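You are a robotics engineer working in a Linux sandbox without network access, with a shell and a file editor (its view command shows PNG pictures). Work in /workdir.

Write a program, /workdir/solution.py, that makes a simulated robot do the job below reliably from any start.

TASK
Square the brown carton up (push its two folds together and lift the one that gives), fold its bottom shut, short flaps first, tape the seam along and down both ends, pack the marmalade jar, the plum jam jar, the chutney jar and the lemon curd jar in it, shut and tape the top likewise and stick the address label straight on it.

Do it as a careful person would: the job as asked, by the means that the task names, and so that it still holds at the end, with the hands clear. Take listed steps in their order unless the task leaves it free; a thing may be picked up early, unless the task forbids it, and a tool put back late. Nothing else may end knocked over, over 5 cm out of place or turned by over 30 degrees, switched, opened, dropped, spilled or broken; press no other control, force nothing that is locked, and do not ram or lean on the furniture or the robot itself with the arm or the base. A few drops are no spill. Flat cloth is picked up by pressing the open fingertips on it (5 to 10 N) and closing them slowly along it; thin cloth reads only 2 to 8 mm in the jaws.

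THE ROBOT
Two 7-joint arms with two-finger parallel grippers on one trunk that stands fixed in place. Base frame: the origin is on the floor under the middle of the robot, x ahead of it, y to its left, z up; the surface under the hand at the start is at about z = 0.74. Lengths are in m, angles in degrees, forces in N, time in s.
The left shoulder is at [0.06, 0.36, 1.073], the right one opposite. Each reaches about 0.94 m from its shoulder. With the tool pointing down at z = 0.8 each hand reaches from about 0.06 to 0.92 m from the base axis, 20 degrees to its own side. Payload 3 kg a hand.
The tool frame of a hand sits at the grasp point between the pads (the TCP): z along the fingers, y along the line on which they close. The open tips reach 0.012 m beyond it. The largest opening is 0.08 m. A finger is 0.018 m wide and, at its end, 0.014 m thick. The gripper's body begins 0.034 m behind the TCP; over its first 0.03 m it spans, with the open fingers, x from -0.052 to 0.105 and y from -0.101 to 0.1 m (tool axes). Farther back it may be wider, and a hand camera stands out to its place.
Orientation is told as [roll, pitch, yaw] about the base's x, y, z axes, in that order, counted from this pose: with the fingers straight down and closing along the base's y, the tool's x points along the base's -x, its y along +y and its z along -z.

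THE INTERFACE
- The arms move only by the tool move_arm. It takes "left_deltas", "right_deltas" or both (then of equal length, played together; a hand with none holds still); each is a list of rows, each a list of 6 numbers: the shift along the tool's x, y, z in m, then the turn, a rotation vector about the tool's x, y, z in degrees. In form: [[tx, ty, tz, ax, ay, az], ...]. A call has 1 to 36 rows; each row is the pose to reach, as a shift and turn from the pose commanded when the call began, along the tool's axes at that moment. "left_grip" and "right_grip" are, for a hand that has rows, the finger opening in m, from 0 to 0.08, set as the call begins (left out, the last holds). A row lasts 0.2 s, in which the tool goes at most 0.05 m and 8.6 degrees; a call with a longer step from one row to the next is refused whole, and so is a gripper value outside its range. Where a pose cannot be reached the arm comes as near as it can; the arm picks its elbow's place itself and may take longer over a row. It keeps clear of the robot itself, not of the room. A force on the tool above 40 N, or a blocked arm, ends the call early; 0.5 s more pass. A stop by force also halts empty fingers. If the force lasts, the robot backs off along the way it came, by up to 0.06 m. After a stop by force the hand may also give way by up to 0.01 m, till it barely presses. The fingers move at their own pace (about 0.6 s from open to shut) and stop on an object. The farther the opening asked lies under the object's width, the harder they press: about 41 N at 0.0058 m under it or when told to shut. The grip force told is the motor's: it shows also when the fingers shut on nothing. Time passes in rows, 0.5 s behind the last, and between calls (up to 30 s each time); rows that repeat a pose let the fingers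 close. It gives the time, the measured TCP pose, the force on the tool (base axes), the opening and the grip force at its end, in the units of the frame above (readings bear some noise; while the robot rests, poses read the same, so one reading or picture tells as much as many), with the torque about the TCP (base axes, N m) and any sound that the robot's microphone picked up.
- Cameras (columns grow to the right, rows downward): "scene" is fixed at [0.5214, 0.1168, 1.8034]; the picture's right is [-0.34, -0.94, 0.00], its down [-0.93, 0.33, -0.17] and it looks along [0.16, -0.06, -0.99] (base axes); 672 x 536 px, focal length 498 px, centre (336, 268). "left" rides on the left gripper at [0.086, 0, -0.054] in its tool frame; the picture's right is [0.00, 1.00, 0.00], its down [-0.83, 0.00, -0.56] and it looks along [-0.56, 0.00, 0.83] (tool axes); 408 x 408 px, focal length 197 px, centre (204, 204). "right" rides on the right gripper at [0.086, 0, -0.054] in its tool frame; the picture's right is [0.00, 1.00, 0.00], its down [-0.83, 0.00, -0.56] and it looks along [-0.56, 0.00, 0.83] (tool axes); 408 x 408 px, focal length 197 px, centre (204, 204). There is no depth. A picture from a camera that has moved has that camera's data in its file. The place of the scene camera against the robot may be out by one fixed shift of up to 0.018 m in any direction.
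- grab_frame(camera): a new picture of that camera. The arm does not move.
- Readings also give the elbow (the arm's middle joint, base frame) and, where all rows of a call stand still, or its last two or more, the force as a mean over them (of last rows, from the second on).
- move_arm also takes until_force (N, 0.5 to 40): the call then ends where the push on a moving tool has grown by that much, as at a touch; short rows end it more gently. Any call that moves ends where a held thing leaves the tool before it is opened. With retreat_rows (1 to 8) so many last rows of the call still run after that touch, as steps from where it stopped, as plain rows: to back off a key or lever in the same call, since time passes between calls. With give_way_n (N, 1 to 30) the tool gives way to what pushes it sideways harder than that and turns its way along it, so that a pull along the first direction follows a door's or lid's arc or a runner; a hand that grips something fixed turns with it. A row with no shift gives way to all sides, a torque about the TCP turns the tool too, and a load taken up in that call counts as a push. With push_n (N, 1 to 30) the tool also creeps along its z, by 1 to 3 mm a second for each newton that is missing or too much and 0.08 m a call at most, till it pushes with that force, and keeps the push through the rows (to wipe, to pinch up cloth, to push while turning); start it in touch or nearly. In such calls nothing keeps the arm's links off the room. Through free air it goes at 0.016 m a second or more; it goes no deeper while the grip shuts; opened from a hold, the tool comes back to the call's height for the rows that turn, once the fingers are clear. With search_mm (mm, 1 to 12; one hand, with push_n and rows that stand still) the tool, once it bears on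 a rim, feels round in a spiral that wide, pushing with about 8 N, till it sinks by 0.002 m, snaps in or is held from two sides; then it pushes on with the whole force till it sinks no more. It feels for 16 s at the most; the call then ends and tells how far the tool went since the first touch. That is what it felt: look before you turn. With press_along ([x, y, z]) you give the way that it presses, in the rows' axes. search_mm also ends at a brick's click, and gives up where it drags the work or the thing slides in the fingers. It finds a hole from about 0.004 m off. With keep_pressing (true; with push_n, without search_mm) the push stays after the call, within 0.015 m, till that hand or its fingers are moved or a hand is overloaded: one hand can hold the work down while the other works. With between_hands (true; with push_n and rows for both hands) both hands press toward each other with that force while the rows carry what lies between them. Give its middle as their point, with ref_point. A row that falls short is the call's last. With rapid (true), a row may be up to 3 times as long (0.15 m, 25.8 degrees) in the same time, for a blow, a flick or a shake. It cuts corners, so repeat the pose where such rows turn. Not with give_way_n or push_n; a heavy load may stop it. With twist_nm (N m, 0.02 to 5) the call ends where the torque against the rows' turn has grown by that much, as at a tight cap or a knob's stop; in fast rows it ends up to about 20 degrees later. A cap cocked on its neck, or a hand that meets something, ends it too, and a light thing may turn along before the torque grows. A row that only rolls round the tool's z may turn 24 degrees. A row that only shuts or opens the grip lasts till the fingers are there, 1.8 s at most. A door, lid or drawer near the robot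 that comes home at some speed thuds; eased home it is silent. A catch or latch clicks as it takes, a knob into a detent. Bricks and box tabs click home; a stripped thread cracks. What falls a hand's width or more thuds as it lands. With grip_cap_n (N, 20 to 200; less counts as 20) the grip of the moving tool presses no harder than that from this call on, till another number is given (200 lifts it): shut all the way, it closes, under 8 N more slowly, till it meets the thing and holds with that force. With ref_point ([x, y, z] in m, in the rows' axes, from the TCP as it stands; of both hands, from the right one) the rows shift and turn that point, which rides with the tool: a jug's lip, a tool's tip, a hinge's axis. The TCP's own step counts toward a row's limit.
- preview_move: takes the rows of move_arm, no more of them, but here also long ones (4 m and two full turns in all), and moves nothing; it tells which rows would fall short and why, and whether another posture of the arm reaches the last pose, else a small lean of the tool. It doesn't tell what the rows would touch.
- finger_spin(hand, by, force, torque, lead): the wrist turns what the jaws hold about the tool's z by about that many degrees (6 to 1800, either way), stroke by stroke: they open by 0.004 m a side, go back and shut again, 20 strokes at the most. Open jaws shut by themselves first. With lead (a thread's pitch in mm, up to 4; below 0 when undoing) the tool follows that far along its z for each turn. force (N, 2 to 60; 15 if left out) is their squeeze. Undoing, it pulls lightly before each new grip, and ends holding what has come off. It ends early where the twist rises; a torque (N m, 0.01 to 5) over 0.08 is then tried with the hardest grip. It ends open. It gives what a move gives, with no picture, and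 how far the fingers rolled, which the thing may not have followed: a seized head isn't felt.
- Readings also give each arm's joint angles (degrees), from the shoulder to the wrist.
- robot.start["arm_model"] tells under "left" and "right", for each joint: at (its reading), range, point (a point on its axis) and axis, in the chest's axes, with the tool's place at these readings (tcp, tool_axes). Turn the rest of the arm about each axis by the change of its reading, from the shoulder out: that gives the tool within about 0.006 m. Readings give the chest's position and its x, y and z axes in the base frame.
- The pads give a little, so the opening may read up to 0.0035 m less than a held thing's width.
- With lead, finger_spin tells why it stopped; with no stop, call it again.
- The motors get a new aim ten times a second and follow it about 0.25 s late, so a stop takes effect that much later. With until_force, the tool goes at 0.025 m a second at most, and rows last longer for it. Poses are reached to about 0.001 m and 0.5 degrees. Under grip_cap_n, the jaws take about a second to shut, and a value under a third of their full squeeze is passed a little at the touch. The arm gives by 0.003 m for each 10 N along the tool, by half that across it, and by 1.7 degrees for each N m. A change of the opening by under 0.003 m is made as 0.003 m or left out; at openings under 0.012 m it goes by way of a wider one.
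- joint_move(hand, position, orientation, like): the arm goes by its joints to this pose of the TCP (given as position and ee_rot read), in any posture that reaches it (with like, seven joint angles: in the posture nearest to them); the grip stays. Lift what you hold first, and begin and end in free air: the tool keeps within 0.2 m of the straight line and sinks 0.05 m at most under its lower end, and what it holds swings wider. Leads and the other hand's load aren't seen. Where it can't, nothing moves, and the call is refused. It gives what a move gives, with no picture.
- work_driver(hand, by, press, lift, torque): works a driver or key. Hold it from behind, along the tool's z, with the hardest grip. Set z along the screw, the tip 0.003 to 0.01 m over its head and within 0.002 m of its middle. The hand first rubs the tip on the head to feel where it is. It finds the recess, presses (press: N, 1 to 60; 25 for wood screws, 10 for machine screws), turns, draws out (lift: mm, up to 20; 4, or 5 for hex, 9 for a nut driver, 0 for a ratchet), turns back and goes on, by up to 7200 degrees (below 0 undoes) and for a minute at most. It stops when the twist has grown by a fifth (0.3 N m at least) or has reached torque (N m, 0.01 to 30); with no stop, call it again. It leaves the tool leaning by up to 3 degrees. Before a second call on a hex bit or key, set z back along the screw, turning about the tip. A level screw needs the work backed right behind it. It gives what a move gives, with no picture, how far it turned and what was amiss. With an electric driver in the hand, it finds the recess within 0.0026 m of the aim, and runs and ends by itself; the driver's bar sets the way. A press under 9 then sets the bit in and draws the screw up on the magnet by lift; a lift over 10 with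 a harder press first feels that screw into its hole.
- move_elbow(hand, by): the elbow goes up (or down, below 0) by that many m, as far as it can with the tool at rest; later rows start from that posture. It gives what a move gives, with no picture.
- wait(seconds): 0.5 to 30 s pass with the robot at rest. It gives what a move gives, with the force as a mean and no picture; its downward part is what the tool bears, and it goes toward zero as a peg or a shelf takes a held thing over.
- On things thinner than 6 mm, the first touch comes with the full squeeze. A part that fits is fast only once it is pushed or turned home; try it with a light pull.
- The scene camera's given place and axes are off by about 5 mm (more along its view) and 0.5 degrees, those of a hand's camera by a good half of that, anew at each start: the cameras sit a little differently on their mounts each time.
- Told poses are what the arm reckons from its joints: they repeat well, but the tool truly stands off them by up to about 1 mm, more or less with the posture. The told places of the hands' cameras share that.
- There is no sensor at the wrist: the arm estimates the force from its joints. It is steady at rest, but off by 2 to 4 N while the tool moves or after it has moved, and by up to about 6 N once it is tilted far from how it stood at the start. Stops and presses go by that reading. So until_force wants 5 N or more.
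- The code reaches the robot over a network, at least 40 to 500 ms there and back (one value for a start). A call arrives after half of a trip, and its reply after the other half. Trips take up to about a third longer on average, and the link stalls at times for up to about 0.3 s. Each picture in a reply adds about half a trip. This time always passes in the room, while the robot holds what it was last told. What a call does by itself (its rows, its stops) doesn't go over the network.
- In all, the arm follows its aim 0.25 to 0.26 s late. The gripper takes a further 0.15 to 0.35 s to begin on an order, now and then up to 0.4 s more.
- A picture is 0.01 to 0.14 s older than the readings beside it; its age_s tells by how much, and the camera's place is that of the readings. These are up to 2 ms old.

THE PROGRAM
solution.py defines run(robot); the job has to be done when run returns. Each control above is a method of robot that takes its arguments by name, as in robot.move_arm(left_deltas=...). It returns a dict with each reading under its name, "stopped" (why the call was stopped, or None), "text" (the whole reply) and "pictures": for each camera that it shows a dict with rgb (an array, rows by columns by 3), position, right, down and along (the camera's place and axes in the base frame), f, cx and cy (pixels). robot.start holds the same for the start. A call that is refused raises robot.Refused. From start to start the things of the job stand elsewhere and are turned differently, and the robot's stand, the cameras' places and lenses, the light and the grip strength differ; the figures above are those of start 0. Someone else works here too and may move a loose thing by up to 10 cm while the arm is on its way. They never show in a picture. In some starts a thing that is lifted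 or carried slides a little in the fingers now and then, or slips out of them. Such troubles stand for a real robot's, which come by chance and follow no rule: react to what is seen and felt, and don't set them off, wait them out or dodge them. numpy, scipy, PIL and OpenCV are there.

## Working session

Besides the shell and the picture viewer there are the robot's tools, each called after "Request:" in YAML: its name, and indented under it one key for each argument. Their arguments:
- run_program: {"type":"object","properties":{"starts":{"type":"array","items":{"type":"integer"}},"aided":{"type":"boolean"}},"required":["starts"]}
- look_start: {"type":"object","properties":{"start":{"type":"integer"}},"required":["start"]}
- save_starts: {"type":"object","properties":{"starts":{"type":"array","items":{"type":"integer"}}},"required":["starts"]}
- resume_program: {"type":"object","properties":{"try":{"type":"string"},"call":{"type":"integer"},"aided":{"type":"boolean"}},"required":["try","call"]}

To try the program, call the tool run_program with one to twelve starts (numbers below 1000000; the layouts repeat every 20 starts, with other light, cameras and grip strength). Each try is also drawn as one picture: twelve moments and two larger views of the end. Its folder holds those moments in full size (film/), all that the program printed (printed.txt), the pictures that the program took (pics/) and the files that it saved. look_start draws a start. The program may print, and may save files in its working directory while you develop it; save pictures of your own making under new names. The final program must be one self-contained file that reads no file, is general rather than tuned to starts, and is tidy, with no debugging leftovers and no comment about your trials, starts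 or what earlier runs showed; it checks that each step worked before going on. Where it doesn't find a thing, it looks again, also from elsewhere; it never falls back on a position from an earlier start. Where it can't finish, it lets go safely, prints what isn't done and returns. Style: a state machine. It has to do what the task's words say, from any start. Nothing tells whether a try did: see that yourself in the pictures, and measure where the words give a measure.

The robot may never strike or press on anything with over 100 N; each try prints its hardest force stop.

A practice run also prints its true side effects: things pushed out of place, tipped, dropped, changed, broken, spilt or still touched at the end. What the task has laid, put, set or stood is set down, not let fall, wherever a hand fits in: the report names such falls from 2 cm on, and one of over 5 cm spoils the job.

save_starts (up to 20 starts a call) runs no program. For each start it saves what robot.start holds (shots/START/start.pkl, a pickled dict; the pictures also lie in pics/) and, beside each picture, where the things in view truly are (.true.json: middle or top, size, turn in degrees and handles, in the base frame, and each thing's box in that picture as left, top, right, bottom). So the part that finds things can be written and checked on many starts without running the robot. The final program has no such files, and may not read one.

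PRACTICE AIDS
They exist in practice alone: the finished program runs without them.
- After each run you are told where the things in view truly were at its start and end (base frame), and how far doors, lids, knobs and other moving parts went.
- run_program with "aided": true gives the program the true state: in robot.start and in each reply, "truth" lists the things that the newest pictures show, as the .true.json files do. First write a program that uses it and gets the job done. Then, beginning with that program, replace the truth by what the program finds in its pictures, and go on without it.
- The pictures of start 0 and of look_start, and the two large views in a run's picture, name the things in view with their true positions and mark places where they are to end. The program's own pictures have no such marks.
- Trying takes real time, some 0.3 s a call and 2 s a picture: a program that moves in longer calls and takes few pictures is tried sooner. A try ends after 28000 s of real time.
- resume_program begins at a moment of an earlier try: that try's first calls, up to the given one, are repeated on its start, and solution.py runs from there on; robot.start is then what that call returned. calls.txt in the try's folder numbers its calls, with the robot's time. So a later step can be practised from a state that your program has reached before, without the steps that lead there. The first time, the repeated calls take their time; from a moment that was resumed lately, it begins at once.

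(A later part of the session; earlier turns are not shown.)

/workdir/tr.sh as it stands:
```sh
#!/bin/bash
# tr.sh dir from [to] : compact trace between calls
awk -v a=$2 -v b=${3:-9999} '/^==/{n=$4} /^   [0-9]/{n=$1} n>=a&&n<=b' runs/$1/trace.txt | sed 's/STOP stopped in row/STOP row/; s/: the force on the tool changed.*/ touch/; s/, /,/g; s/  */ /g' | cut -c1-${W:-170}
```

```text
truly, at the end (base frame, m): brown carton middle [0.515, -0.106, 0.742], turned -113.0 degrees; brown carton inside top [0.474, -0.089, 0.818], turned -113.0 degrees; chutney jar middle [0.512, 0.341, 0.771], turned -95.0 degrees; lemon curd jar middle [0.495, 0.26, 0.771], turned -86.0 degrees; address label middle [0.651, 0.201, 0.815], turned -80.0 degrees; brown carton back bottom flap middle [0.4, -0.152, 0.867], turned to 0.0 degrees (shut 90.0, open 0.0); brown carton left bottom flap middle [0.462, -0.015, 0.806], turned to 0.0 degrees (shut 90.0, open 0.0); brown carton front bottom flap middle [0.434, -0.072, 0.742], turned to 0.0 degrees (shut 90.0, open 0.0); brown carton back wall middle [0.482, -0.187, 0.867], turned to 125.7 degrees (shut 90.0, open 0.0); brown carton right bottom flap middle [0.379, -0.212, 0.803], turned to 0.0 degrees (shut 90.0, open 0.0); brown carton left wall middle [0.54, -0.048, 0.806], turned to 54.3 degrees (shut 90.0, open 0.0); brown carton right wall middle [0.457, -0.245, 0.804], turned to 54.3 degrees (shut 90.0, open 0.0); brown carton back top flap middle [0.563, -0.221, 0.867], turned to 0.0 degrees (shut 90.0, open 0.0); brown carton left top flap middle [0.618, -0.081, 0.806], turned to 0.0 degrees (shut 90.0, open 0.0); brown carton front top flap middle [0.597, -0.141, 0.742], turned to 0.1 degrees (shut 90.0, open 0.0); brown carton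 right top flap middle [0.535, -0.278, 0.803], turned to -0.0 degrees (shut 90.0, open 0.0)
truly, parts that move: brown carton left bottom flap turns from 90 (shut) to 0 (open) degrees: 0 at the start, 0 to 0 on the way, 0 at the end; brown carton front bottom flap turns from 90 (shut) to 0 (open) degrees: 0 at the start, 0 to 0 on the way, 0 at the end; brown carton back bottom flap turns from 90 (shut) to 0 (open) degrees: 0 at the start, 0 to 0 on the way, 0 at the end; brown carton left wall turns from 90 (shut) to 0 (open) degrees: 2 at the start, 2 to 102.6 on the way, 54.3 at the end; brown carton back wall turns from 90 (shut) to 0 (open) degrees: 178 at the start, 77.4 to 178 on the way, 125.7 at the end; brown carton left top flap turns from 90 (shut) to 0 (open) degrees: 0 at the start, 0 to 0 on the way, 0 at the end; brown carton front top flap turns from 90 (shut) to 0 (open) degrees: 0 at the start, 0 to 0.1 on the way, 0.1 at the end; brown carton back top flap turns from 90 (shut) to 0 (open) degrees: 0 at the start, 0 to 0 on the way, 0 at the end
stand: the left hand cannot reach [ 0.36 -0.05  0.9 ]
stand: the left hand cannot reach [ 0.36 -0.05  0.9 ]
stand: the left hand cannot reach [ 0.36 -0.05  0.9 ]
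stand: the left hand cannot reach [ 0.36 -0.05  0.9 ]
stand: the left hand cannot reach [ 0.35 -0.05  0.9 ]
stand: the left hand cannot reach [ 0.36 -0.05  0.9 ]
halted at recover call 87
survey square stand recover stand recover stand recover stand recover stand recover stand recover

start 14: the program ran to its end; ended at 723 s after 343 calls; force stops 0; side effects: none; picture: runs/065_start14/film.png
truly, at the start (base frame, m): brown carton middle [0.491, -0.128, 0.742], turned -74.0 degrees; marmalade jar middle [0.445, 0.159, 0.771], turned 60.0 degrees; brown carton inside top [0.448, -0.14, 0.818], turned -74.0 degrees; plum jam jar middle [0.471, 0.237, 0.771], turned 69.0 degrees; chutney jar middle [0.367, 0.185, 0.771], turned 78.0 degrees; lemon curd jar middle [0.393, 0.263, 0.771], turned 87.0 degrees; address label middle [0.6, 0.134, 0.815], turned -105.0 degrees; red tray middle [0.419, 0.211, 0.746], turned 72.0 degrees; brown carton left top flap middle [0.565, -0.076, 0.748], turned to 0.0 degrees (shut 90.0, open 0.0); brown carton front top flap middle [0.577, -0.104, 0.742], turned to 0.0 degrees (shut 90.0, open 0.0); orange t-shirt middle [0.508, 0.514, 0.772], its own corners (two of the hem, then the upper outer ends) [[0.421, 0.507, 0.742], [0.494, 0.519, 0.741], [0.554, 0.416, 0.741], [0.45, 0.59, 0.741]], the middle of its top edge [0.596, 0.491, 0.742], 21% lying open; brown carton left wall middle [0.483, -0.099, 0.748], turned to 2.0 degrees (shut 90.0, open 0.0); brown carton back top flap middle [0.618, -0.248, 0.751], turned to 0.0 degrees (shut 90.0, open 0.0); brown carton back wall middle [0.532, -0.272, 0.751], turned to 178.0 degrees (shut 90.0, open 0.0); carton leaflet middle [0.833, -0.14, 0.873], turned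 -93.0 degrees; brown carton left bottom flap middle [0.401, -0.122, 0.748], turned to 0.0 degrees (shut 90.0, open 0.0)
truly, at the end (base frame, m): brown carton middle [0.547, -0.247, 0.792], turned -116.0 degrees; address label middle [0.504, -0.227, 0.845], turned 155.0 degrees; red tape gun middle [0.509, -0.513, 0.769], turned 3.0 degrees; red tray middle [0.419, 0.211, 0.746], turned 72.0 degrees; label feeder middle [0.625, 0.127, 0.777], turned -105.0 degrees; brown carton right top flap middle [0.447, -0.277, 0.839], turned to 90.0 degrees (shut 90.0, open 0.0); brown carton right wall middle [0.431, -0.312, 0.792], turned to 89.0 degrees (shut 90.0, open 0.0); brown carton left top flap middle [0.507, -0.153, 0.839], turned to 90.0 degrees (shut 90.0, open 0.0); brown carton front top flap middle [0.512, -0.231, 0.843], turned to 90.3 degrees (shut 90.0, open 0.0); brown carton left wall middle [0.523, -0.119, 0.792], turned to 89.0 degrees (shut 90.0, open 0.0); brown carton back top flap middle [0.441, -0.2, 0.843], turned to 90.3 degrees (shut 90.0, open 0.0); yellow tea towel middle [0.638, -0.787, 0.768], its own corners [[0.635, -0.829, 0.741], [0.606, -0.908, 0.741], [0.688, -0.792, 0.741], [0.684, -0.652, 0.741]], 19% lying open
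truly, parts that move: brown carton left top flap turns from 90 (shut) to 0 (open) degrees: 0 at the start, -137.9 to 118.6 on the way, 90 at the end; brown carton front top flap turns from 90 (shut) to 0 (open) degrees: 0 at the start, -135.9 to 90.3 on the way, 90.3 at the end; brown carton left wall turns from 90 (shut) to 0 (open) degrees: 2 at the start, 2 to 103.1 on the way, 89 at the end; brown carton back top flap turns from 90 (shut) to 0 (open) degrees: 0 at the start, -132.4 to 90.3 on the way, 90.3 at the end; brown carton back wall turns from 90 (shut) to 0 (open) degrees: 178 at the start, 76.9 to 178 on the way, 91 at the end; brown carton left bottom flap turns from 90 (shut) to 0 (open) degrees: 0 at the start, 0 to 165.7 on the way, 89.7 at the end; brown carton front bottom flap turns from 90 (shut) to 0 (open) degrees: 0 at the start, -0.4 to 90.5 on the way, 90 at the end; brown carton back bottom flap turns from 90 (shut) to 0 (open) degrees: 0 at the start, -15.6 to 90.5 on the way, 90 at the end
The carton is packed, taped and labelled.
survey shove square stand fold_short fold_long hold_down take_gun lay_tape turn_round hold_down lay_tape return_gun tumble stand spread_long spread_short pack pack pack pack fold_short shut_top take_gun lay_tape turn_round hold_down lay_tape return_gun take_label stick_label

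start 15: the program ran to its end; ended at 534 s after 197 calls; force stops 0; side effects: parcel back bottom is still touched; parcel front bottom is still touched; picture: runs/065_start15/film.png
truly, at the start (base frame, m): marmalade jar middle [0.348, 0.191, 0.771], turned -121.0 degrees; brown carton inside top [0.37, -0.14, 0.818], turned -90.0 degrees; plum jam jar middle [0.322, 0.114, 0.771], turned -112.0 degrees; chutney jar middle [0.426, 0.165, 0.771], turned -103.0 degrees; lemon curd jar middle [0.4, 0.087, 0.771], turned -94.0 degrees; address label middle [0.539, 0.115, 0.815], turned -90.0 degrees; brown carton left top flap middle [0.5, -0.11, 0.748], turned to 0.0 degrees (shut 90.0, open 0.0); brown carton front top flap middle [0.504, -0.14, 0.742], turned to 0.0 degrees (shut 90.0, open 0.0); orange t-shirt middle [0.458, 0.514, 0.772], its own corners (two of the hem, then the upper outer ends) [[0.371, 0.507, 0.742], [0.444, 0.519, 0.741], [0.504, 0.416, 0.741], [0.4, 0.59, 0.741]], the middle of its top edge [0.546, 0.491, 0.742], 21% lying open; brown carton left wall middle [0.415, -0.11, 0.748], turned to 2.0 degrees (shut 90.0, open 0.0); brown carton back top flap middle [0.504, -0.29, 0.751], turned to 0.0 degrees (shut 90.0, open 0.0); carton leaflet middle [0.76, -0.215, 0.873], turned -90.0 degrees; brown carton back wall middle [0.415, -0.29, 0.751], turned to 178.0 degrees (shut 90.0, open 0.0); brown carton right top flap middle [0.5, -0.32, 0.744], turned to -0.0 degrees (shut 90.0, open 0.0); label feeder middle [0.565, 0.115, 0.777], turned -90.0 degrees; brown carton left bottom flap middle [0.33, -0.11, 0.748], turned to 0.0 degrees (shut 90.0, open 0.0)
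truly, at the end (base frame, m): brown carton middle [0.455, -0.172, 0.866], turned -118.0 degrees; marmalade jar middle [0.348, 0.191, 0.771], turned -121.0 degrees; brown carton inside top [0.523, -0.208, 0.911], turned -118.0 degrees; plum jam jar middle [0.322, 0.114, 0.771], turned -112.0 degrees; chutney jar middle [0.426, 0.165, 0.771], turned -103.0 degrees; lemon curd jar middle [0.4, 0.087, 0.771], turned -94.0 degrees; address label middle [0.539, 0.115, 0.815], turned -90.0 degrees; brown carton left bottom flap middle [0.552, -0.15, 0.913], turned to 90.0 degrees (shut 90.0, open 0.0); brown carton left wall middle [0.572, -0.117, 0.866], turned to 87.4 degrees (shut 90.0, open 0.0); brown carton front bottom flap middle [0.489, -0.19, 0.917], turned to 90.3 degrees (shut 90.0, open 0.0); brown carton back bottom flap middle [0.553, -0.232, 0.917], turned to 90.3 degrees (shut 90.0, open 0.0); brown carton back wall middle [0.587, -0.251, 0.866], turned to 92.6 degrees (shut 90.0, open 0.0); brown carton right bottom flap middle [0.49, -0.272, 0.913], turned to 90.0 degrees (shut 90.0, open 0.0); brown carton left top flap middle [0.572, -0.116, 0.782], turned to -1.3 degrees (shut 90.0, open 0.0); brown carton front top flap middle [0.455, -0.172, 0.778], turned to 0.4 degrees (shut 90.0, open 0.0); brown carton back top flap middle [0.586, -0.25, 0.778], turned to 1.5 degrees (shut 90.0, open 0.0)
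truly, parts that move: brown carton left top flap turns from 90 (shut) to 0 (open) degrees: 0 at the start, -1.4 to 0 on the way, -1.3 at the end; brown carton front top flap turns from 90 (shut) to 0 (open) degrees: 0 at the start, 0 to 4.3 on the way, 0.4 at the end; brown carton left wall turns from 90 (shut) to 0 (open) degrees: 2 at the start, 2 to 102.8 on the way, 87.4 at the end; brown carton back top flap turns from 90 (shut) to 0 (open) degrees: 0 at the start, -0.2 to 2.1 on the way, 1.5 at the end; brown carton back wall turns from 90 (shut) to 0 (open) degrees: 178 at the start, 77.2 to 178 on the way, 92.6 at the end; brown carton right top flap turns from 90 (shut) to 0 (open) degrees: -0 at the start, -0 to 1.3 on the way, 0.8 at the end; brown carton left bottom flap turns from 90 (shut) to 0 (open) degrees: 0 at the start, 0 to 151.9 on the way, 90 at the end; brown carton right wall turns from 90 (shut) to 0 (open) degrees: 2 at the start, 2 to 102.8 on the way, 87.4 at the end
lay_tape: the gun does not come over the seam
take_gun: stopped in row 4 (right hand): the held thing left the tool; the commanded pose is now the measured one
take_gun: the right hand cannot reach [ 0.17 -0.55  0.91]
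take_gun: the right hand cannot reach [ 0.23 -0.48  0.91]
take_gun: the tape gun is not to be found
take_gun: the right hand cannot reach [ 0.17 -0.55  0.91]
halted at recover call 197
survey shove square stand fold_short fold_long hold_down take_gun lay_tape recover hold_down take_gun recover hold_down take_gun recover hold_down take_gun recover hold_down take_gun recover hold_down take_gun recover

start 16: the program ran to its end; ended at 947 s after 418 calls; force stops 2, the hardest at 48 N; side effects: none; picture: runs/065_start16/film.png
truly, at the start (base frame, m): marmalade jar middle [0.336, 0.057, 0.771], turned -100.0 degrees; brown carton inside top [0.407, -0.221, 0.818], turned -76.0 degrees; plum jam jar middle [0.339, -0.025, 0.771], turned -91.0 degrees; chutney jar middle [0.418, 0.06, 0.771], turned -82.0 degrees; lemon curd jar middle [0.421, -0.022, 0.771], turned -73.0 degrees; address label middle [0.54, -0.004, 0.815], turned -97.0 degrees; brown carton back top flap middle [0.572, -0.335, 0.751], turned to 0.0 degrees (shut 90.0, open 0.0); brown carton back wall middle [0.486, -0.356, 0.751], turned to 178.0 degrees (shut 90.0, open 0.0); brown carton right wall middle [0.493, -0.385, 0.744], turned to 2.0 degrees (shut 90.0, open 0.0); carton leaflet middle [0.798, -0.32, 0.873], turned -91.0 degrees; brown carton front top flap middle [0.537, -0.189, 0.742], turned to 0.0 degrees (shut 90.0, open 0.0); brown carton back bottom flap middle [0.399, -0.377, 0.751], turned to 0.0 degrees (shut 90.0, open 0.0); brown carton right bottom flap middle [0.41, -0.405, 0.744], turned to -0.0 degrees (shut 90.0, open 0.0); brown carton left top flap middle [0.526, -0.161, 0.748], turned to 0.0 degrees (shut 90.0, open 0.0); label feeder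 middle [0.566, -0.007, 0.777], turned -97.0 degrees; brown carton left wall middle [0.443, -0.181, 0.748], turned to 2.0 degrees (shut 90.0, open 0.0)
truly, at the end (base frame, m): brown carton middle [0.539, -0.285, 0.792], turned -119.0 degrees; address label middle [0.541, 0.163, 1.096], turned 81.0 degrees; red tape gun middle [0.42, -0.644, 0.769], turned 13.0 degrees; brown carton right top flap middle [0.437, -0.309, 0.839], turned to 90.0 degrees (shut 90.0, open 0.0); brown carton right wall middle [0.419, -0.342, 0.792], turned to 88.9 degrees (shut 90.0, open 0.0); brown carton front top flap middle [0.506, -0.266, 0.843], turned to 90.3 degrees (shut 90.0, open 0.0); brown carton back top flap middle [0.437, -0.231, 0.843], turned to 90.3 degrees (shut 90.0, open 0.0); label feeder middle [0.566, -0.007, 0.777], turned -97.0 degrees; orange t-shirt middle [0.458, 0.414, 0.772], its own corners (two of the hem, then the upper outer ends) [[0.371, 0.407, 0.742], [0.444, 0.419, 0.741], [0.504, 0.316, 0.741], [0.4, 0.49, 0.741]], the middle of its top edge [0.546, 0.391, 0.742], 21% lying open; brown carton left top flap middle [0.505, -0.189, 0.839], turned to 90.0 degrees (shut 90.0, open 0.0)
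truly, parts that move: brown carton back top flap turns from 90 (shut) to 0 (open) degrees: 0 at the start, -134.9 to 90.3 on the way, 90.3 at the end; brown carton back wall turns from 90 (shut) to 0 (open) degrees: 178 at the start, 77.1 to 178 on the way, 91.1 at the end; brown carton right wall turns from 90 (shut) to 0 (open) degrees: 2 at the start, 2 to 102.9 on the way, 88.9 at the end; brown carton front top flap turns from 90 (shut) to 0 (open) degrees: 0 at the start, -136.9 to 90.3 on the way, 90.3 at the end; brown carton back bottom flap turns from 90 (shut) to 0 (open) degrees: 0 at the start, -14.1 to 90.3 on the way, 90 at the end; brown carton right bottom flap turns from 90 (shut) to 0 (open) degrees: -0 at the start, -0 to 161.2 on the way, 89.7 at the end; brown carton left top flap turns from 90 (shut) to 0 (open) degrees: 0 at the start, -109.4 to 118.5 on the way, 90 at the end; brown carton left wall turns from 90 (shut) to 0 (open) degrees: 2 at the start, 2 to 102.9 on the way, 88.9 at the end
spread_short: stopped in row 20 (left hand): the force on the tool passed its limit at 40 N (the readings are from after the stop); the commanded pose is now the measured one
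take_label: stopped in row 2 (left hand): the force on the tool passed its limit at 48 N (the readings are from after the stop); the commanded pose is now the measured one
take_label: the label is not to be found
take_label: the label is not to be found
take_label: the label is not to be found
take_label: the label is not to be found
halted at recover call 418
survey shove shove square stand fold_short fold_long hold_down take_gun lay_tape turn_round hold_down lay_tape return_gun shove tumble stand spread_long spread_short recover pack pack pack pack fold_short shut_top take_gun lay_tape turn_round shove hold_down lay_tape return_gun take_label recover take_label recover take_label recover take_label recover take_label recover

start 17: the program ran to its end; ended at 987 s after 452 calls; force stops 3, the hardest at 112 N; side effects: none; picture: runs/065_start17/film.png
truly, at the start (base frame, m): brown carton middle [0.392, -0.244, 0.742], turned -100.0 degrees; marmalade jar middle [0.399, -0.045, 0.771], turned 75.0 degrees; brown carton inside top [0.348, -0.236, 0.818], turned -100.0 degrees; plum jam jar middle [0.403, 0.036, 0.771], turned 84.0 degrees; chutney jar middle [0.318, -0.041, 0.771], turned 93.0 degrees; lemon curd jar middle [0.322, 0.04, 0.771], turned 102.0 degrees; address label middle [0.541, 0.006, 0.815], turned -85.0 degrees; label feeder middle [0.567, 0.008, 0.777], turned -85.0 degrees; red tray middle [0.361, -0.002, 0.746], turned 87.0 degrees; brown carton back top flap middle [0.453, -0.407, 0.751], turned to 0.0 degrees (shut 90.0, open 0.0); brown carton back wall middle [0.366, -0.392, 0.751], turned to 178.0 degrees (shut 90.0, open 0.0); brown carton front top flap middle [0.479, -0.26, 0.742], turned to 0.0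 degrees (shut 90.0, open 0.0); brown carton left top flap middle [0.481, -0.229, 0.748], turned to 0.0 degrees (shut 90.0, open 0.0); orange t-shirt middle [0.458, 0.414, 0.772], its own corners (two of the hem, then the upper outer ends) [[0.371, 0.407, 0.742], [0.444, 0.419, 0.741], [0.504, 0.316, 0.741], [0.4, 0.49, 0.741]], the middle of its top edge [0.546, 0.391, 0.742], 21% lying open; brown carton left wall middle [0.397, -0.214, 0.748], turned to 2.0 degrees (shut 90.0, open 0.0); carton leaflet middle [0.791, -0.358, 0.873], turned -82.0 degrees
truly, at the end (base frame, m): brown carton middle [0.55, -0.288, 0.792], turned -118.0 degrees; address label middle [0.505, -0.268, 0.845], turned 153.0 degrees; red tape gun middle [0.467, -0.62, 0.769], turned 6.0 degrees; brown carton right top flap middle [0.449, -0.314, 0.839], turned to 90.0 degrees (shut 90.0, open 0.0); brown carton right wall middle [0.431, -0.348, 0.792], turned to 88.9 degrees (shut 90.0, open 0.0); label feeder middle [0.567, 0.008, 0.777], turned -85.0 degrees; brown carton front top flap middle [0.516, -0.27, 0.843], turned to 90.3 degrees (shut 90.0, open 0.0); red tray middle [0.36, -0.002, 0.746], turned 87.0 degrees; brown carton back top flap middle [0.446, -0.236, 0.843], turned to 90.3 degrees (shut 90.0, open 0.0); orange t-shirt middle [0.458, 0.414, 0.772], its own corners (two of the hem, then the upper outer ends) [[0.371, 0.407, 0.742], [0.444, 0.419, 0.741], [0.504, 0.316, 0.741], [0.4, 0.49, 0.741]], the middle of its top edge [0.546, 0.391, 0.742], 21% lying open; brown carton left top flap middle [0.514, -0.193, 0.839], turned to 90.0 degrees (shut 90.0, open 0.0); brown carton left wall middle [0.531, -0.159, 0.792], turned to 88.9 degrees (shut 90.0, open 0.0)
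truly, parts that move: brown carton back top flap turns from 90 (shut) to 0 (open) degrees: 0 at the start, -134.8 to 90.3 on the way, 90.3 at the end; brown carton back wall turns from 90 (shut) to 0 (open) degrees: 178 at the start, 75.7 to 178 on the way, 91.1 at the end; brown carton front top flap turns from 90 (shut) to 0 (open) degrees: 0 at the start, -135.7 to 90.3 on the way, 90.3 at the end; brown carton left top flap turns from 90 (shut) to 0 (open) degrees: 0 at the start, -138 to 118.7 on the way, 90 at the end; brown carton left wall turns from 90 (shut) to 0 (open) degrees: 2 at the start, 2 to 104.3 on the way, 88.9 at the end; brown carton back bottom flap turns from 90 (shut) to 0 (open) degrees: 0 at the start, -12.2 to 90.3 on the way, 90 at the end; brown carton front bottom flap turns from 90 (shut) to 0 (open) degrees: 0 at the start, -1.5 to 90.3 on the way, 90 at the end; brown carton left bottom flap turns from 90 (shut) to 0 (open) degrees: 0 at the start, -0.1 to 166.1 on the way, 89.7 at the end
shove: stopped in row 3 (right hand): the force on the tool passed its limit at 112 N (the readings are from after the stop); the commanded pose is now the measured one
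shove: stopped in row 3 (right hand): the force on the tool passed its limit at 65 N (the readings are from after the stop); the commanded pose is now the measured one
square: stopped in row 14 (right hand): the force on the tool passed its limit at 40 N (the readings are from after the stop); the commanded pose is now the measured one
The carton is packed, taped and labelled.
survey shove recover shove recover shove square recover square square shove square stand fold_short fold_long hold_down take_gun lay_tape turn_round hold_down lay_tape return_gun shove tumble stand spread_long spread_short pack pack pack pack fold_short shut_top take_gun lay_tape turn_round shove hold_down lay_tape return_gun take_label stick_label

start 18: the program ran to its end; ended at 762 s after 363 calls; force stops 0; side effects: none; picture: runs/065_start18/film.png
truly, at the start (base frame, m): marmalade jar middle [0.301, 0.131, 0.771], turned -59.0 degrees; brown carton inside top [0.37, -0.18, 0.818], turned -98.0 degrees; plum jam jar middle [0.357, 0.071, 0.771], turned -50.0 degrees; chutney jar middle [0.361, 0.187, 0.771], turned -41.0 degrees; lemon curd jar middle [0.417, 0.127, 0.771], turned -32.0 degrees; address label middle [0.547, 0.102, 0.815], turned -98.0 degrees; brown carton left top flap middle [0.503, -0.168, 0.748], turned to 0.0 degrees (shut 90.0, open 0.0); brown carton front top flap middle [0.502, -0.199, 0.742], turned to 0.0 degrees (shut 90.0, open 0.0); carton leaflet middle [0.783, -0.201, 0.873], turned -91.0 degrees; brown carton back top flap middle [0.482, -0.347, 0.751], turned to 0.0 degrees (shut 90.0, open 0.0); brown carton left wall middle [0.418, -0.157, 0.748], turned to 2.0 degrees (shut 90.0, open 0.0); orange t-shirt middle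 [0.459, 0.464, 0.772], its own corners (two of the hem, then the upper outer ends) [[0.371, 0.456, 0.742], [0.444, 0.469, 0.741], [0.504, 0.366, 0.741], [0.4, 0.54, 0.741]], the middle of its top edge [0.546, 0.441, 0.742], 21% lying open; label feeder middle [0.572, 0.099, 0.777], turned -98.0 degrees; brown carton back wall middle [0.394, -0.335, 0.751], turned to 178.0 degrees (shut 90.0, open 0.0); brown carton left bottom flap middle [0.334, -0.145, 0.748], turned to 0.0 degrees (shut 90.0, open 0.0); brown carton front bottom flap middle [0.326, -0.174, 0.742], turned to 0.0 degrees (shut 90.0, open 0.0)
truly, at the end (base frame, m): brown carton middle [0.54, -0.262, 0.792], turned -124.0 degrees; address label middle [0.503, -0.234, 0.845], turned 147.0 degrees; red tape gun middle [0.436, -0.517, 0.769], turned 13.0 degrees; label feeder middle [0.572, 0.099, 0.777], turned -98.0 degrees; red tray middle [0.359, 0.129, 0.746], turned -47.0 degrees; brown carton right top flap middle [0.437, -0.277, 0.839], turned to 90.0 degrees (shut 90.0, open 0.0); brown carton right wall middle [0.416, -0.309, 0.792], turned to 89.0 degrees (shut 90.0, open 0.0); brown carton front top flap middle [0.508, -0.24, 0.843], turned to 90.3 degrees (shut 90.0, open 0.0); brown carton left top flap middle [0.513, -0.163, 0.839], turned to 90.0 degrees (shut 90.0, open 0.0); brown carton left wall middle [0.534, -0.131, 0.792], turned to 89.0 degrees (shut 90.0, open 0.0); brown carton back top flap middle [0.442, -0.2, 0.843], turned to 90.3 degrees (shut 90.0, open 0.0)
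truly, parts that move: brown carton left top flap turns from 90 (shut) to 0 (open) degrees: 0 at the start, -139.2 to 118.1 on the way, 90 at the end; brown carton front top flap turns from 90 (shut) to 0 (open) degrees: 0 at the start, -134.6 to 90.3 on the way, 90.3 at the end; brown carton back top flap turns from 90 (shut) to 0 (open) degrees: 0 at the start, -134.2 to 90.3 on the way, 90.3 at the end; brown carton left wall turns from 90 (shut) to 0 (open) degrees: 2 at the start, 2 to 102.7 on the way, 89 at the end; brown carton back wall turns from 90 (shut) to 0 (open) degrees: 178 at the start, 77.3 to 178 on the way, 91 at the end; brown carton left bottom flap turns from 90 (shut) to 0 (open) degrees: 0 at the start, 0 to 165.3 on the way, 89.7 at the end; brown carton front bottom flap turns from 90 (shut) to 0 (open) degrees: 0 at the start, -0.6 to 90.3 on the way, 90 at the end; brown carton back bottom flap turns from 90 (shut) to 0 (open) degrees: 0 at the start, -11.8 to 90.3 on the way, 90 at the end
The carton is packed, taped and labelled.
survey shove shove square stand fold_short fold_long hold_down take_gun lay_tape turn_round hold_down lay_tape return_gun shove tumble stand spread_long spread_short pack pack pack pack fold_short shut_top take_gun lay_tape turn_round hold_down lay_tape return_gun take_label stick_label

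start 19: the program ran to its end; ended at 769 s after 354 calls; force stops 0; side effects: none; picture: runs/065_start19/film.png
truly, at the start (base frame, m): marmalade jar middle [0.427, 0.114, 0.771], turned 63.0 degrees; brown carton inside top [0.468, -0.133, 0.818], turned -58.0 degrees; plum jam jar middle [0.448, 0.193, 0.771], turned 72.0 degrees; chutney jar middle [0.348, 0.135, 0.771], turned 81.0 degrees; lemon curd jar middle [0.369, 0.215, 0.771], turned 90.0 degrees; address label middle [0.612, 0.106, 0.815], turned -102.0 degrees; brown carton back wall middle [0.586, -0.235, 0.751], turned to 178.0 degrees (shut 90.0, open 0.0); brown carton back top flap middle [0.661, -0.187, 0.751], turned to 0.0 degrees (shut 90.0, open 0.0); brown carton back bottom flap middle [0.511, -0.283, 0.751], turned to 0.0 degrees (shut 90.0, open 0.0); brown carton front top flap middle [0.58, -0.061, 0.742], turned to 0.0 degrees (shut 90.0, open 0.0); brown carton left wall middle [0.489, -0.083, 0.748], turned to 2.0 degrees (shut 90.0, open 0.0); brown carton front bottom flap middle [0.431, -0.156, 0.742], turned to 0.0 degrees (shut 90.0, open 0.0); carton leaflet middle [0.854, -0.162, 0.873], turned -82.0 degrees; brown carton left top flap middle [0.561, -0.038, 0.748], turned to 0.0 degrees (shut 90.0, open 0.0); brown carton left bottom flap middle [0.418, -0.129, 0.748], turned to 0.0 degrees (shut 90.0, open 0.0); orange t-shirt middle [0.508, 0.514, 0.772], its own corners (two of the hem, then the upper outer ends) [[0.421, 0.507, 0.742], [0.494, 0.519, 0.741], [0.554, 0.416, 0.741], [0.45, 0.59, 0.741]], the middle of its top edge [0.596, 0.491, 0.742], 21% lying open
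truly, at the end (base frame, m): brown carton middle [0.544, -0.261, 0.792], turned -125.0 degrees; address label middle [0.505, -0.234, 0.845], turned 145.0 degrees; red tape gun middle [0.485, -0.563, 0.769], turned -1.0 degrees; red tray middle [0.398, 0.164, 0.746], turned 75.0 degrees; label feeder middle [0.637, 0.1, 0.777], turned -102.0 degrees; brown carton right top flap middle [0.44, -0.273, 0.839], turned to 90.0 degrees (shut 90.0, open 0.0); brown carton right wall middle [0.419, -0.305, 0.792], turned to 88.9 degrees (shut 90.0, open 0.0); brown carton front top flap middle [0.512, -0.239, 0.843], turned to 90.3 degrees (shut 90.0, open 0.0); brown carton left top flap middle [0.52, -0.162, 0.839], turned to 90.0 degrees (shut 90.0, open 0.0); brown carton left wall middle [0.541, -0.13, 0.792], turned to 88.9 degrees (shut 90.0, open 0.0); brown carton back top flap middle [0.448, -0.196, 0.843], turned to 90.3 degrees (shut 90.0, open 0.0); yellow tea towel middle [0.638, -0.787, 0.768], its own corners [[0.635, -0.829, 0.741], [0.606, -0.908, 0.741], [0.688, -0.792, 0.741], [0.684, -0.652, 0.741]], 19% lying open; brown carton back wall middle [0.416, -0.175, 0.792], turned to 91.1 degrees (shut 90.0, open 0.0)
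truly, parts that move: brown carton back wall turns from 90 (shut) to 0 (open) degrees: 178 at the start, 77 to 178 on the way, 91.1 at the end; brown carton back top flap turns from 90 (shut) to 0 (open) degrees: 0 at the start, -133.5 to 90.3 on the way, 90.3 at the end; brown carton back bottom flap turns from 90 (shut) to 0 (open) degrees: 0 at the start, -14.6 to 90.4 on the way, 90 at the end; brown carton front top flap turns from 90 (shut) to 0 (open) degrees: 0 at the start, -138.9 to 90.3 on the way, 90.3 at the end; brown carton left wall turns from 90 (shut) to 0 (open) degrees: 2 at the start, 2 to 103 on the way, 88.9 at the end; brown carton front bottom flap turns from 90 (shut) to 0 (open) degrees: 0 at the start, -0.3 to 90.4 on the way, 90 at the end; brown carton left top flap turns from 90 (shut) to 0 (open) degrees: 0 at the start, -137.1 to 118.7 on the way, 90 at the end; brown carton left bottom flap turns from 90 (shut) to 0 (open) degrees: 0 at the start, 0 to 155.9 on the way, 89.7 at the end
The carton is packed, taped and labelled.
survey shove shove square stand fold_short fold_long hold_down take_gun lay_tape turn_round hold_down lay_tape return_gun tumble stand spread_long spread_short pack pack pack pack fold_short shut_top take_gun lay_tape turn_round hold_down lay_tape return_gun take_label stick_label
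```

```bash
cd /workdir; python3 an.py 065
```

```text
065_start4 minq 0.11
065_start7
   minq 0.10
   take_gun@64 stopped in row 5 (right hand): the held thing left the tool
   recover@70 stopped in row 9 (right hand): the force on the tool passed its limit at 49 N
   take_gun@92 relook ['(0.4636 -0.6344 14.6) q0.60 0.2s', '(0.4636 -0.6348 14.7) q0.57 0.2s']
065_start8 minq 0.12
065_start9 minq 0.14
065_start10
   minq 0.11
   pack@201 stopped in row 5 (left hand): the held thing left the tool
   pack@219 relook ['(0.3456 0.1188 0.0) q0.02 0.0s', '(0.3756 0.1658 0.0) q0.16 0.0s']
   pack@219 the chutney jar is not to be found
   pack@234 relook ['(0.3332 0.1270 0.0) q0.02 0.0s', '(0.3714 0.1688 0.0) q0.18 0.0s']
   pack@234 the chutney jar is not to be found
   pack@249 relook ['(0.3458 0.1188 0.0) q0.02 0.0s', '(0.3712 0.1684 0.0) q0.17 0.0s']
   pack@249 the left hand cannot reach [0.22 0.32 0.91]
   pack@266 relook ['(0.3328 0.1260 0.0) q0.03 0.0s', '(0.3728 0.1680 0.0) q0.16 0.0s']
   pack@266 the chutney jar is not to be found
   pack@281 relook ['(0.3298 0.1284 0.0) q0.02 0.0s', '(0.3712 0.1684 0.0) q0.17 0.0s']
   pack@281 the chutney jar is not to be found
065_start13
   minq 0.14
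   stand@19 the left hand cannot reach [ 0.36 -0.05  0.9 ]
   stand@33 the left hand cannot reach [ 0.36 -0.05  0.9 ]
   stand@46 the left hand cannot reach [ 0.36 -0.05  0.9 ]
   stand@59 the left hand cannot reach [ 0.36 -0.05  0.9 ]
   stand@72 the left hand cannot reach [ 0.35 -0.05  0.9 ]
   stand@85 the left hand cannot reach [ 0.36 -0.05  0.9 ]
065_start14 minq 0.12
065_start15
   minq 0.05
   lay_tape@69 the gun does not come over the seam
   take_gun@105 stopped in row 4 (right hand): the held thing left the tool
   take_gun@129 relook ['(0.4270 -0.5222 12.9) q0.01 0.2s', '(0.3020 -0.4776 87.6) q0.16 11.7s']
   take_gun@129 the right hand cannot reach [ 0.17 -0.55  0.91]
   take_gun@150 relook ['(0.4300 -0.5512 10.7) q0.01 0.2s', '(0.3154 -0.4698 111.6) q0.16 8.7s']
   take_gun@150 the right hand cannot reach [ 0.23 -0.48  0.91]
   take_gun@172 relook ['(0.4264 -0.5572 1.7) q0.01 0.2s', '(0.3000 -0.4742 83.0) q0.16 21.5s']
   take_gun@172 the tape gun is not to be found
   take_gun@192 relook ['(0.4280 -0.5740 7.6) q0.01 0.2s', '(0.3030 -0.4758 91.5) q0.16 11.9s']
   take_gun@192 the right hand cannot reach [ 0.17 -0.55  0.91]
065_start16
   minq 0.12
   spread_short@175 stopped in row 20 (left hand): the force on the tool passed its limit at 40 N
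   take_label@343 stopped in row 2 (left hand): the force on the tool passed its limit at 48 N
   take_label@360 relook ['(0.5630 -0.0540 3.0) q0.22 0.3s', '(0.5944 -0.0920 7.2) q0.16 0.3s']
   take_label@360 the label is not to be found
   take_label@377 relook ['(0.5632 -0.0534 2.2) q0.20 0.3s', '(0.6016 -0.1050 14.7) q0.16 0.3s']
   take_label@377 the label is not to be found
   take_label@394 relook ['(0.5754 -0.0604 5.0) q0.18 0.3s', '(0.5668 0.0112 -7.0) q0.16 0.3s']
   take_label@394 the label is not to be found
   take_label@411 relook ['(0.5636 -0.0554 4.2) q0.21 0.3s', '(0.5662 0.0112 -6.5) q0.17 0.3s']
   take_label@411 the label is not to be found
065_start17
   minq 0.11
   shove@7 stopped in row 3 (right hand): the force on the tool passed its limit at 112 N
   shove@24 stopped in row 3 (right hand): the force on the tool passed its limit at 65 N
   square@51 stopped in row 14 (right hand): the force on the tool passed its limit at 40 N
065_start18 minq 0.11
065_start19 minq 0.11
```

```bash
cd /workdir
W=190 ./tr.sh 065_start17 4 62 | grep -v "^ [0-9]* t.* g0.0[78].*g0.0[78]" | grep -v "^ \. locate" | head -48
```

```text
== inspect call 4 t4
 . recognise (0.3746 -0.3204 -100.2) lying skew 2 flaps [0,0,0,0] q0.121
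 true {'bottom_c': [0.329,-0.309,0.7465],'yaw': -100.4,'bottom': [0,0,0,None],'top_c': [0.4285,-0.327,0.7465],'top': [0,0,0,None],'skew': 2} 0.6s
== shove call 7 t19
 9 t27.4 m R [0.375,-0.321,0.787] F[0.1,-0.8,0.9] g0.0799 q[21,9,-8,168,21,3,-68] 
 10 t28.7 m R [0.375,-0.32,0.771] F[-1.0,-0.4,1.3] g0.0799 q[15,13,-1,167,25,0,-71] 
 11 t30.4 m R [0.374,-0.32,0.765] F[-0.4,-1.1,-0.6] g0.0799 q[12,15,2,166,25,-1,-71] STOP row 5 (right hand) touch
 12 t31.8 m R [0.375,-0.32,0.765] F[-3.1,-1.1,12.5] g0.0799 q[12,15,2,166,25,-1,-71] 
 13 t32.9 m R [0.382,-0.32,0.765] F[-0.1,-2.2,-1.4] g0.0799 q[13,15,0,165,25,0,-71] STOP row 3 (right hand): the force on the tool passed its limit at 112 N (the readings are from after the 
 SETBACK stopped in row 3 (right hand): the force on the tool passed its limit at 112 N (the readings are from after the stop); the commanded pose is now the measured one
== recover call 13 t33
 14 t34.0 m R [0.382,-0.32,0.765] F[-0.2,-2.0,-1.1] g0.0799 q[13,15,0,165,25,0,-71] 
 15 t35.4 m R [0.382,-0.32,0.794] F[1.4,-1.5,-0.4] g0.0799 q[25,7,-13,168,17,6,-65] 
 16 t37.9 m R [0.381,-0.32,1.06] F[-0.9,-1.3,0.0] g0.0799 q[25,-43,-17,157,-13,64,-42] 
 17 t39.7 m L [0.451,0.15,1.1] F[-1.3,0.7,-1.8] g0.0799 q[24,-19,3,135,2,65,27] 
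 18 t41.2 m L [0.45,0.15,1.13] F[-3.3,-0.6,-0.6] g0.0799 q[24,-20,4,131,2,69,27] 
 19 t42.0 m L [0.45,0.15,1.15] F[-1.3,-1.1,-1.5] g0.0799 q[24,-21,4,129,2,72,27] 
 21 t45.5 j R [0.479,-0.55,1.1] F[-1.6,-0.9,-0.7] g0.0799 q[5,-18,-27,132,-9,65,-17] 
== inspect call 21 t46
 . recognise (0.3772 -0.3174 -99.8) lying skew 5 flaps [0,0,0,0] q0.160
 true {'yaw': -100.4,'bottom': [None,0,0,None],'top_c': [0.43,-0.3265,0.7465],'top': [0,0,0,0],'skew': 2} 1.4s
== shove call 24 t49
 26 t56.4 m R [0.377,-0.319,0.794] F[1.2,-0.5,-0.1] g0.0799 q[23,7,-11,168,17,5,-65] 
 27 t57.7 m R [0.376,-0.318,0.778] F[1.3,-1.8,1.2] g0.0799 q[17,11,-3,167,23,2,-69] 
 28 t60.1 m R [0.376,-0.318,0.765] F[-1.2,-1.2,2.9] g0.0799 q[12,15,1,166,24,-1,-70] STOP row 8 (right hand) touch
 29 t61.6 m R [0.377,-0.318,0.765] F[-3.4,-1.0,11.1] g0.0799 q[12,15,2,166,24,-1,-70] 
 30 t62.7 m R [0.384,-0.317,0.765] F[-1.1,-2.2,3.3] g0.0799 q[14,15,0,165,24,0,-70] STOP row 3 (right hand): the force on the tool passed its limit at 65 N (the readings are from after the s
 SETBACK stopped in row 3 (right hand): the force on the tool passed its limit at 65 N (the readings are from after the stop); the commanded pose is now the measured one
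== recover call 30 t63
 31 t63.7 m R [0.384,-0.317,0.765] F[-0.4,-2.0,0.8] g0.0799 q[14,15,0,165,24,0,-70] 
 32 t65.2 m R [0.384,-0.317,0.794] F[0.7,-1.3,-1.0] g0.0799 q[24,8,-12,167,16,6,-64] 
 33 t67.7 m R [0.383,-0.317,1.06] F[-0.5,-2.2,0.3] g0.0799 q[25,-42,-17,157,-12,64,-42] 
 34 t68.7 m L [0.45,0.15,1.1] F[-1.3,-1.9,-1.5] g0.0799 q[24,-20,4,135,1,64,27] 
 35 t70.0 m L [0.45,0.15,1.131] F[-2.2,-1.8,-1.0] g0.0799 q[24,-21,4,132,1,69,27] 
 36 t70.9 m L [0.45,0.151,1.15] F[-2.6,1.4,-1.1] g0.0799 q[24,-21,4,129,1,72,27] 
 38 t74.1 j R [0.48,-0.55,1.1] F[-0.2,0.1,-0.9] g0.0799 q[3,-18,-26,132,-8,65,-18] 
== inspect call 38 t74
 . recognise (0.3796 -0.3164 -100.2) lying skew 4 flaps [0,0,0,0] q0.146
 true {'bottom_c': [0.333,-0.308,0.7465],'yaw': -100.4,'bottom': [0,0,0,None],'top_c': [0.4325,-0.326,0.7465],'top': [0,0,0,0],'skew': 2} 0.9s
== shove call 41 t78
 43 t85.0 m R [0.377,-0.318,0.791] F[-0.5,-1.9,1.5] g0.0799 q[21,8,-9,168,16,5,-64] 
 44 t86.3 m R [0.377,-0.317,0.776] F[-1.7,-0.3,1.2] g0.0799 q[16,12,-2,167,20,2,-67] 
 45 t88.7 m R [0.377,-0.317,0.765] F[-2.3,-0.9,1.2] g0.0799 q[12,15,1,166,21,-1,-68] STOP row 8 (right hand) touch
 46 t90.2 m R [0.377,-0.317,0.765] F[-4.4,-1.5,12.3] g0.0799 q[12,15,1,166,21,-1,-68] 
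 47 t94.5 m R [0.5,-0.32,0.765] F[-5.3,-2.1,15.7] g0.0792 q[15,23,-7,146,14,12,-65] 
 48 t96.4 m R [0.5,-0.32,0.84] F[0.4,-1.2,-1.2] g0.0799 q[20,10,-13,148,6,22,-59] 
== inspect call 48 t96
 . recognise (0.4966 -0.3190 -99.6) lying skew 2 flaps [0,0,0,0] q0.121
```

```bash
cd /workdir; W=175 ./tr.sh 065_start17 51 95 | grep -v "^ \. locate" | sed 's/ g0.0000//g; s/ F\[[^]]*\]//g' | awk '/==|recog|STOP|true/{print; next} n++<4' | cut -c1-175; echo; W=150 ./tr.sh 065_start13 19 22;  W=150 ./tr.sh 065_start13 33 36
```

```text
== square call 51 t100
 52 t108.0 m L [0.53,-0.122,0.905] q[55,32,-11,100,14,46,117] R [0.464,-0.515,0.906] q[8,-3,-29,150,-10,32,-92] 
 55 t112.4 m L [0.53,-0.125,0.777] q[58,46,-14,98,24,36,110] R [0.464,-0.512,0.776] q[2,21,-18,148,12,11,-107] 
 56 t113.7 m L [0.529,-0.124,0.754] q[58,49,-13,97,25,35,109] R [0.464,-0.513,0.755] q[-1,25,-14,147,14,8,-108] 
 57 t116.5 m L [0.531,-0.132,0.755] q[58,50,-14,94,24,36,111] R [0.466,-0.503,0.774] q[3,22,-18,149,12,10,-105] 
 58 t119.9 m L [0.527,-0.144,0.762] q[55,48,-9,96,28,33,106] R [0.47,-0.489,0.844] q[34,11,-48,151,-17,22,-78] STOP row 14 (ri
== recover call 58 t120
== inspect call 66 t135
 . recognise (0.4950 -0.3368 -100.8) lying skew 9 flaps [0,0,0,0] q0.151
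 true {'bottom_c': [0.444,-0.3275,0.7525],'yaw': -100.4,'bottom': [1,0,0,0],'top_c': [0.5435,-0.3465,0.7525],'top': [0,0,0,0],'skew': 7} 1.8s
== square call 69 t138
== inspect call 76 t165
 . recognise (0.4980 -0.3118 -100.8) lying skew 11 flaps [0,0,0,0] q0.147
 true {'bottom_c': [0.452,-0.303,0.7545],'yaw': -101.0,'bottom': [0,0,0,0],'top_c': [0.551,-0.3225,0.7545],'top': [0,0,0,0],'skew': 8} 1.0s
== square call 81 t177
== inspect call 88 t203
 . recognise (0.5150 -0.2874 -98.2) lying skew 7 flaps [0,0,0,0] q0.144
 true {'bottom_c': [0.469,-0.281,0.7495],'yaw': -98.6,'bottom': [0,0,0,0],'top_c': [0.5695,-0.296,0.7495],'top': [0,0,0,None],'skew': 4} 1.0s
== shove call 91 t208

== stand call 19 t55
 20 t64.6 m L [0.355,-0.047,1.038] F[-2.8,0.7,-1.4] g0.0800 q[-56,50,104,152,-141,40,26] R [0.48,-0.55,1.099] F[-0.8,0.6,-2.4] g0.0796 q[33,-27,-51,13
 21 t66.1 m L [0.356,-0.047,0.91] F[-0.3,0.3,-3.2] g0.0800 q[-37,46,80,152,-164,48,46] left hand out of reach,approached as far as the arm can: row 4 
 SETBACK the left hand cannot reach [ 0.36 -0.05 0.9 ]
== recover call 21 t66
 22 t67.2 m R [0.48,-0.55,1.1] F[0.4,1.4,-1.0] g0.0796 q[33,-27,-51,131,-22,68,-6] 
== stand call 33 t88
 34 t99.5 m L [0.355,-0.048,1.036] F[-1.5,0.7,-1.7] g0.0800 q[-55,51,104,152,-141,40,26] R [0.479,-0.55,1.1] F[0.0,-0.3,-1.1] g0.0796 q[2,-18,-24,132,
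 35 t101.1 m L [0.355,-0.048,0.908] F[-2.2,0.7,-3.1] g0.0800 q[-38,53,80,152,-164,50,40] left hand out of reach,approached as far as the arm can: row 
 SETBACK the left hand cannot reach [ 0.36 -0.05 0.9 ]
== recover call 35 t101
 36 t102.2 m R [0.479,-0.55,1.1] F[0.4,0.1,-1.3] g0.0796 q[2,-18,-24,132,-8,65,-18] 
```

```bash
cd /workdir; python3 - <<'E'
import glob,re,numpy as np
out=[]
for d in glob.glob('runs/06[45]*'):
    L=open(d+'/trace.txt').read().split('\n')
    for i,l in enumerate(L):
        if l.startswith('== stand'):
            rows=[x for x in L[i+1:i+6] if ' m L' in x]
            m=[re.search(r'L (\[.*?\]).*?q(\[.*?\])',x) for x in rows[1:3]]
            if len(m)==2: out.append((eval(m[0][2])[4],d[-7:],m[0][1],m[0][2],eval(m[1][2])[4]))
out.sort()
for o in out[:14:2]+out[14::5]: print(*o)
E
```

```text
-164 _start0 [0.501, -0.103, 0.923] [-33, 77, 76, 126, -164, 39, 18] -162
-164 _start9 [0.407, -0.142, 0.924] [33, 18, 23, 128, -164, 30, 84] -162
-163 _start0 [0.459, -0.124, 0.898] [-22, 57, 69, 127, -163, 40, 36] -160
-162 _start7 [0.407, -0.071, 0.923] [-37, 61, 78, 143, -162, 46, 29] -160
-162 start10 [0.362, -0.12, 0.899] [28, 16, 30, 137, -162, 38, 85] -162
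-162 start16 [0.431, -0.105, 0.923] [-31, 63, 76, 136, -162, 44, 29] -160
-161 _start1 [0.362, -0.128, 0.894] [23, 19, 36, 136, -161, 39, 81] -160
-161 _start5 [0.363, -0.128, 0.897] [24, 18, 34, 136, -161, 39, 81] -160
-160 start11 [0.358, -0.152, 0.898] [64, 18, -3, 131, -160, 34, 92] -160
-160 start19 [0.411, -0.103, 0.923] [-28, 51, 75, 138, -160, 43, 39] -158
-158 _start6 [0.334, -0.123, 0.898] [26, 15, 35, 140, -158, 41, 82] -158
-151 start16 [0.361, -0.227, 0.898] [59, 26, 5, 118, -151, 31, 81] -150
```

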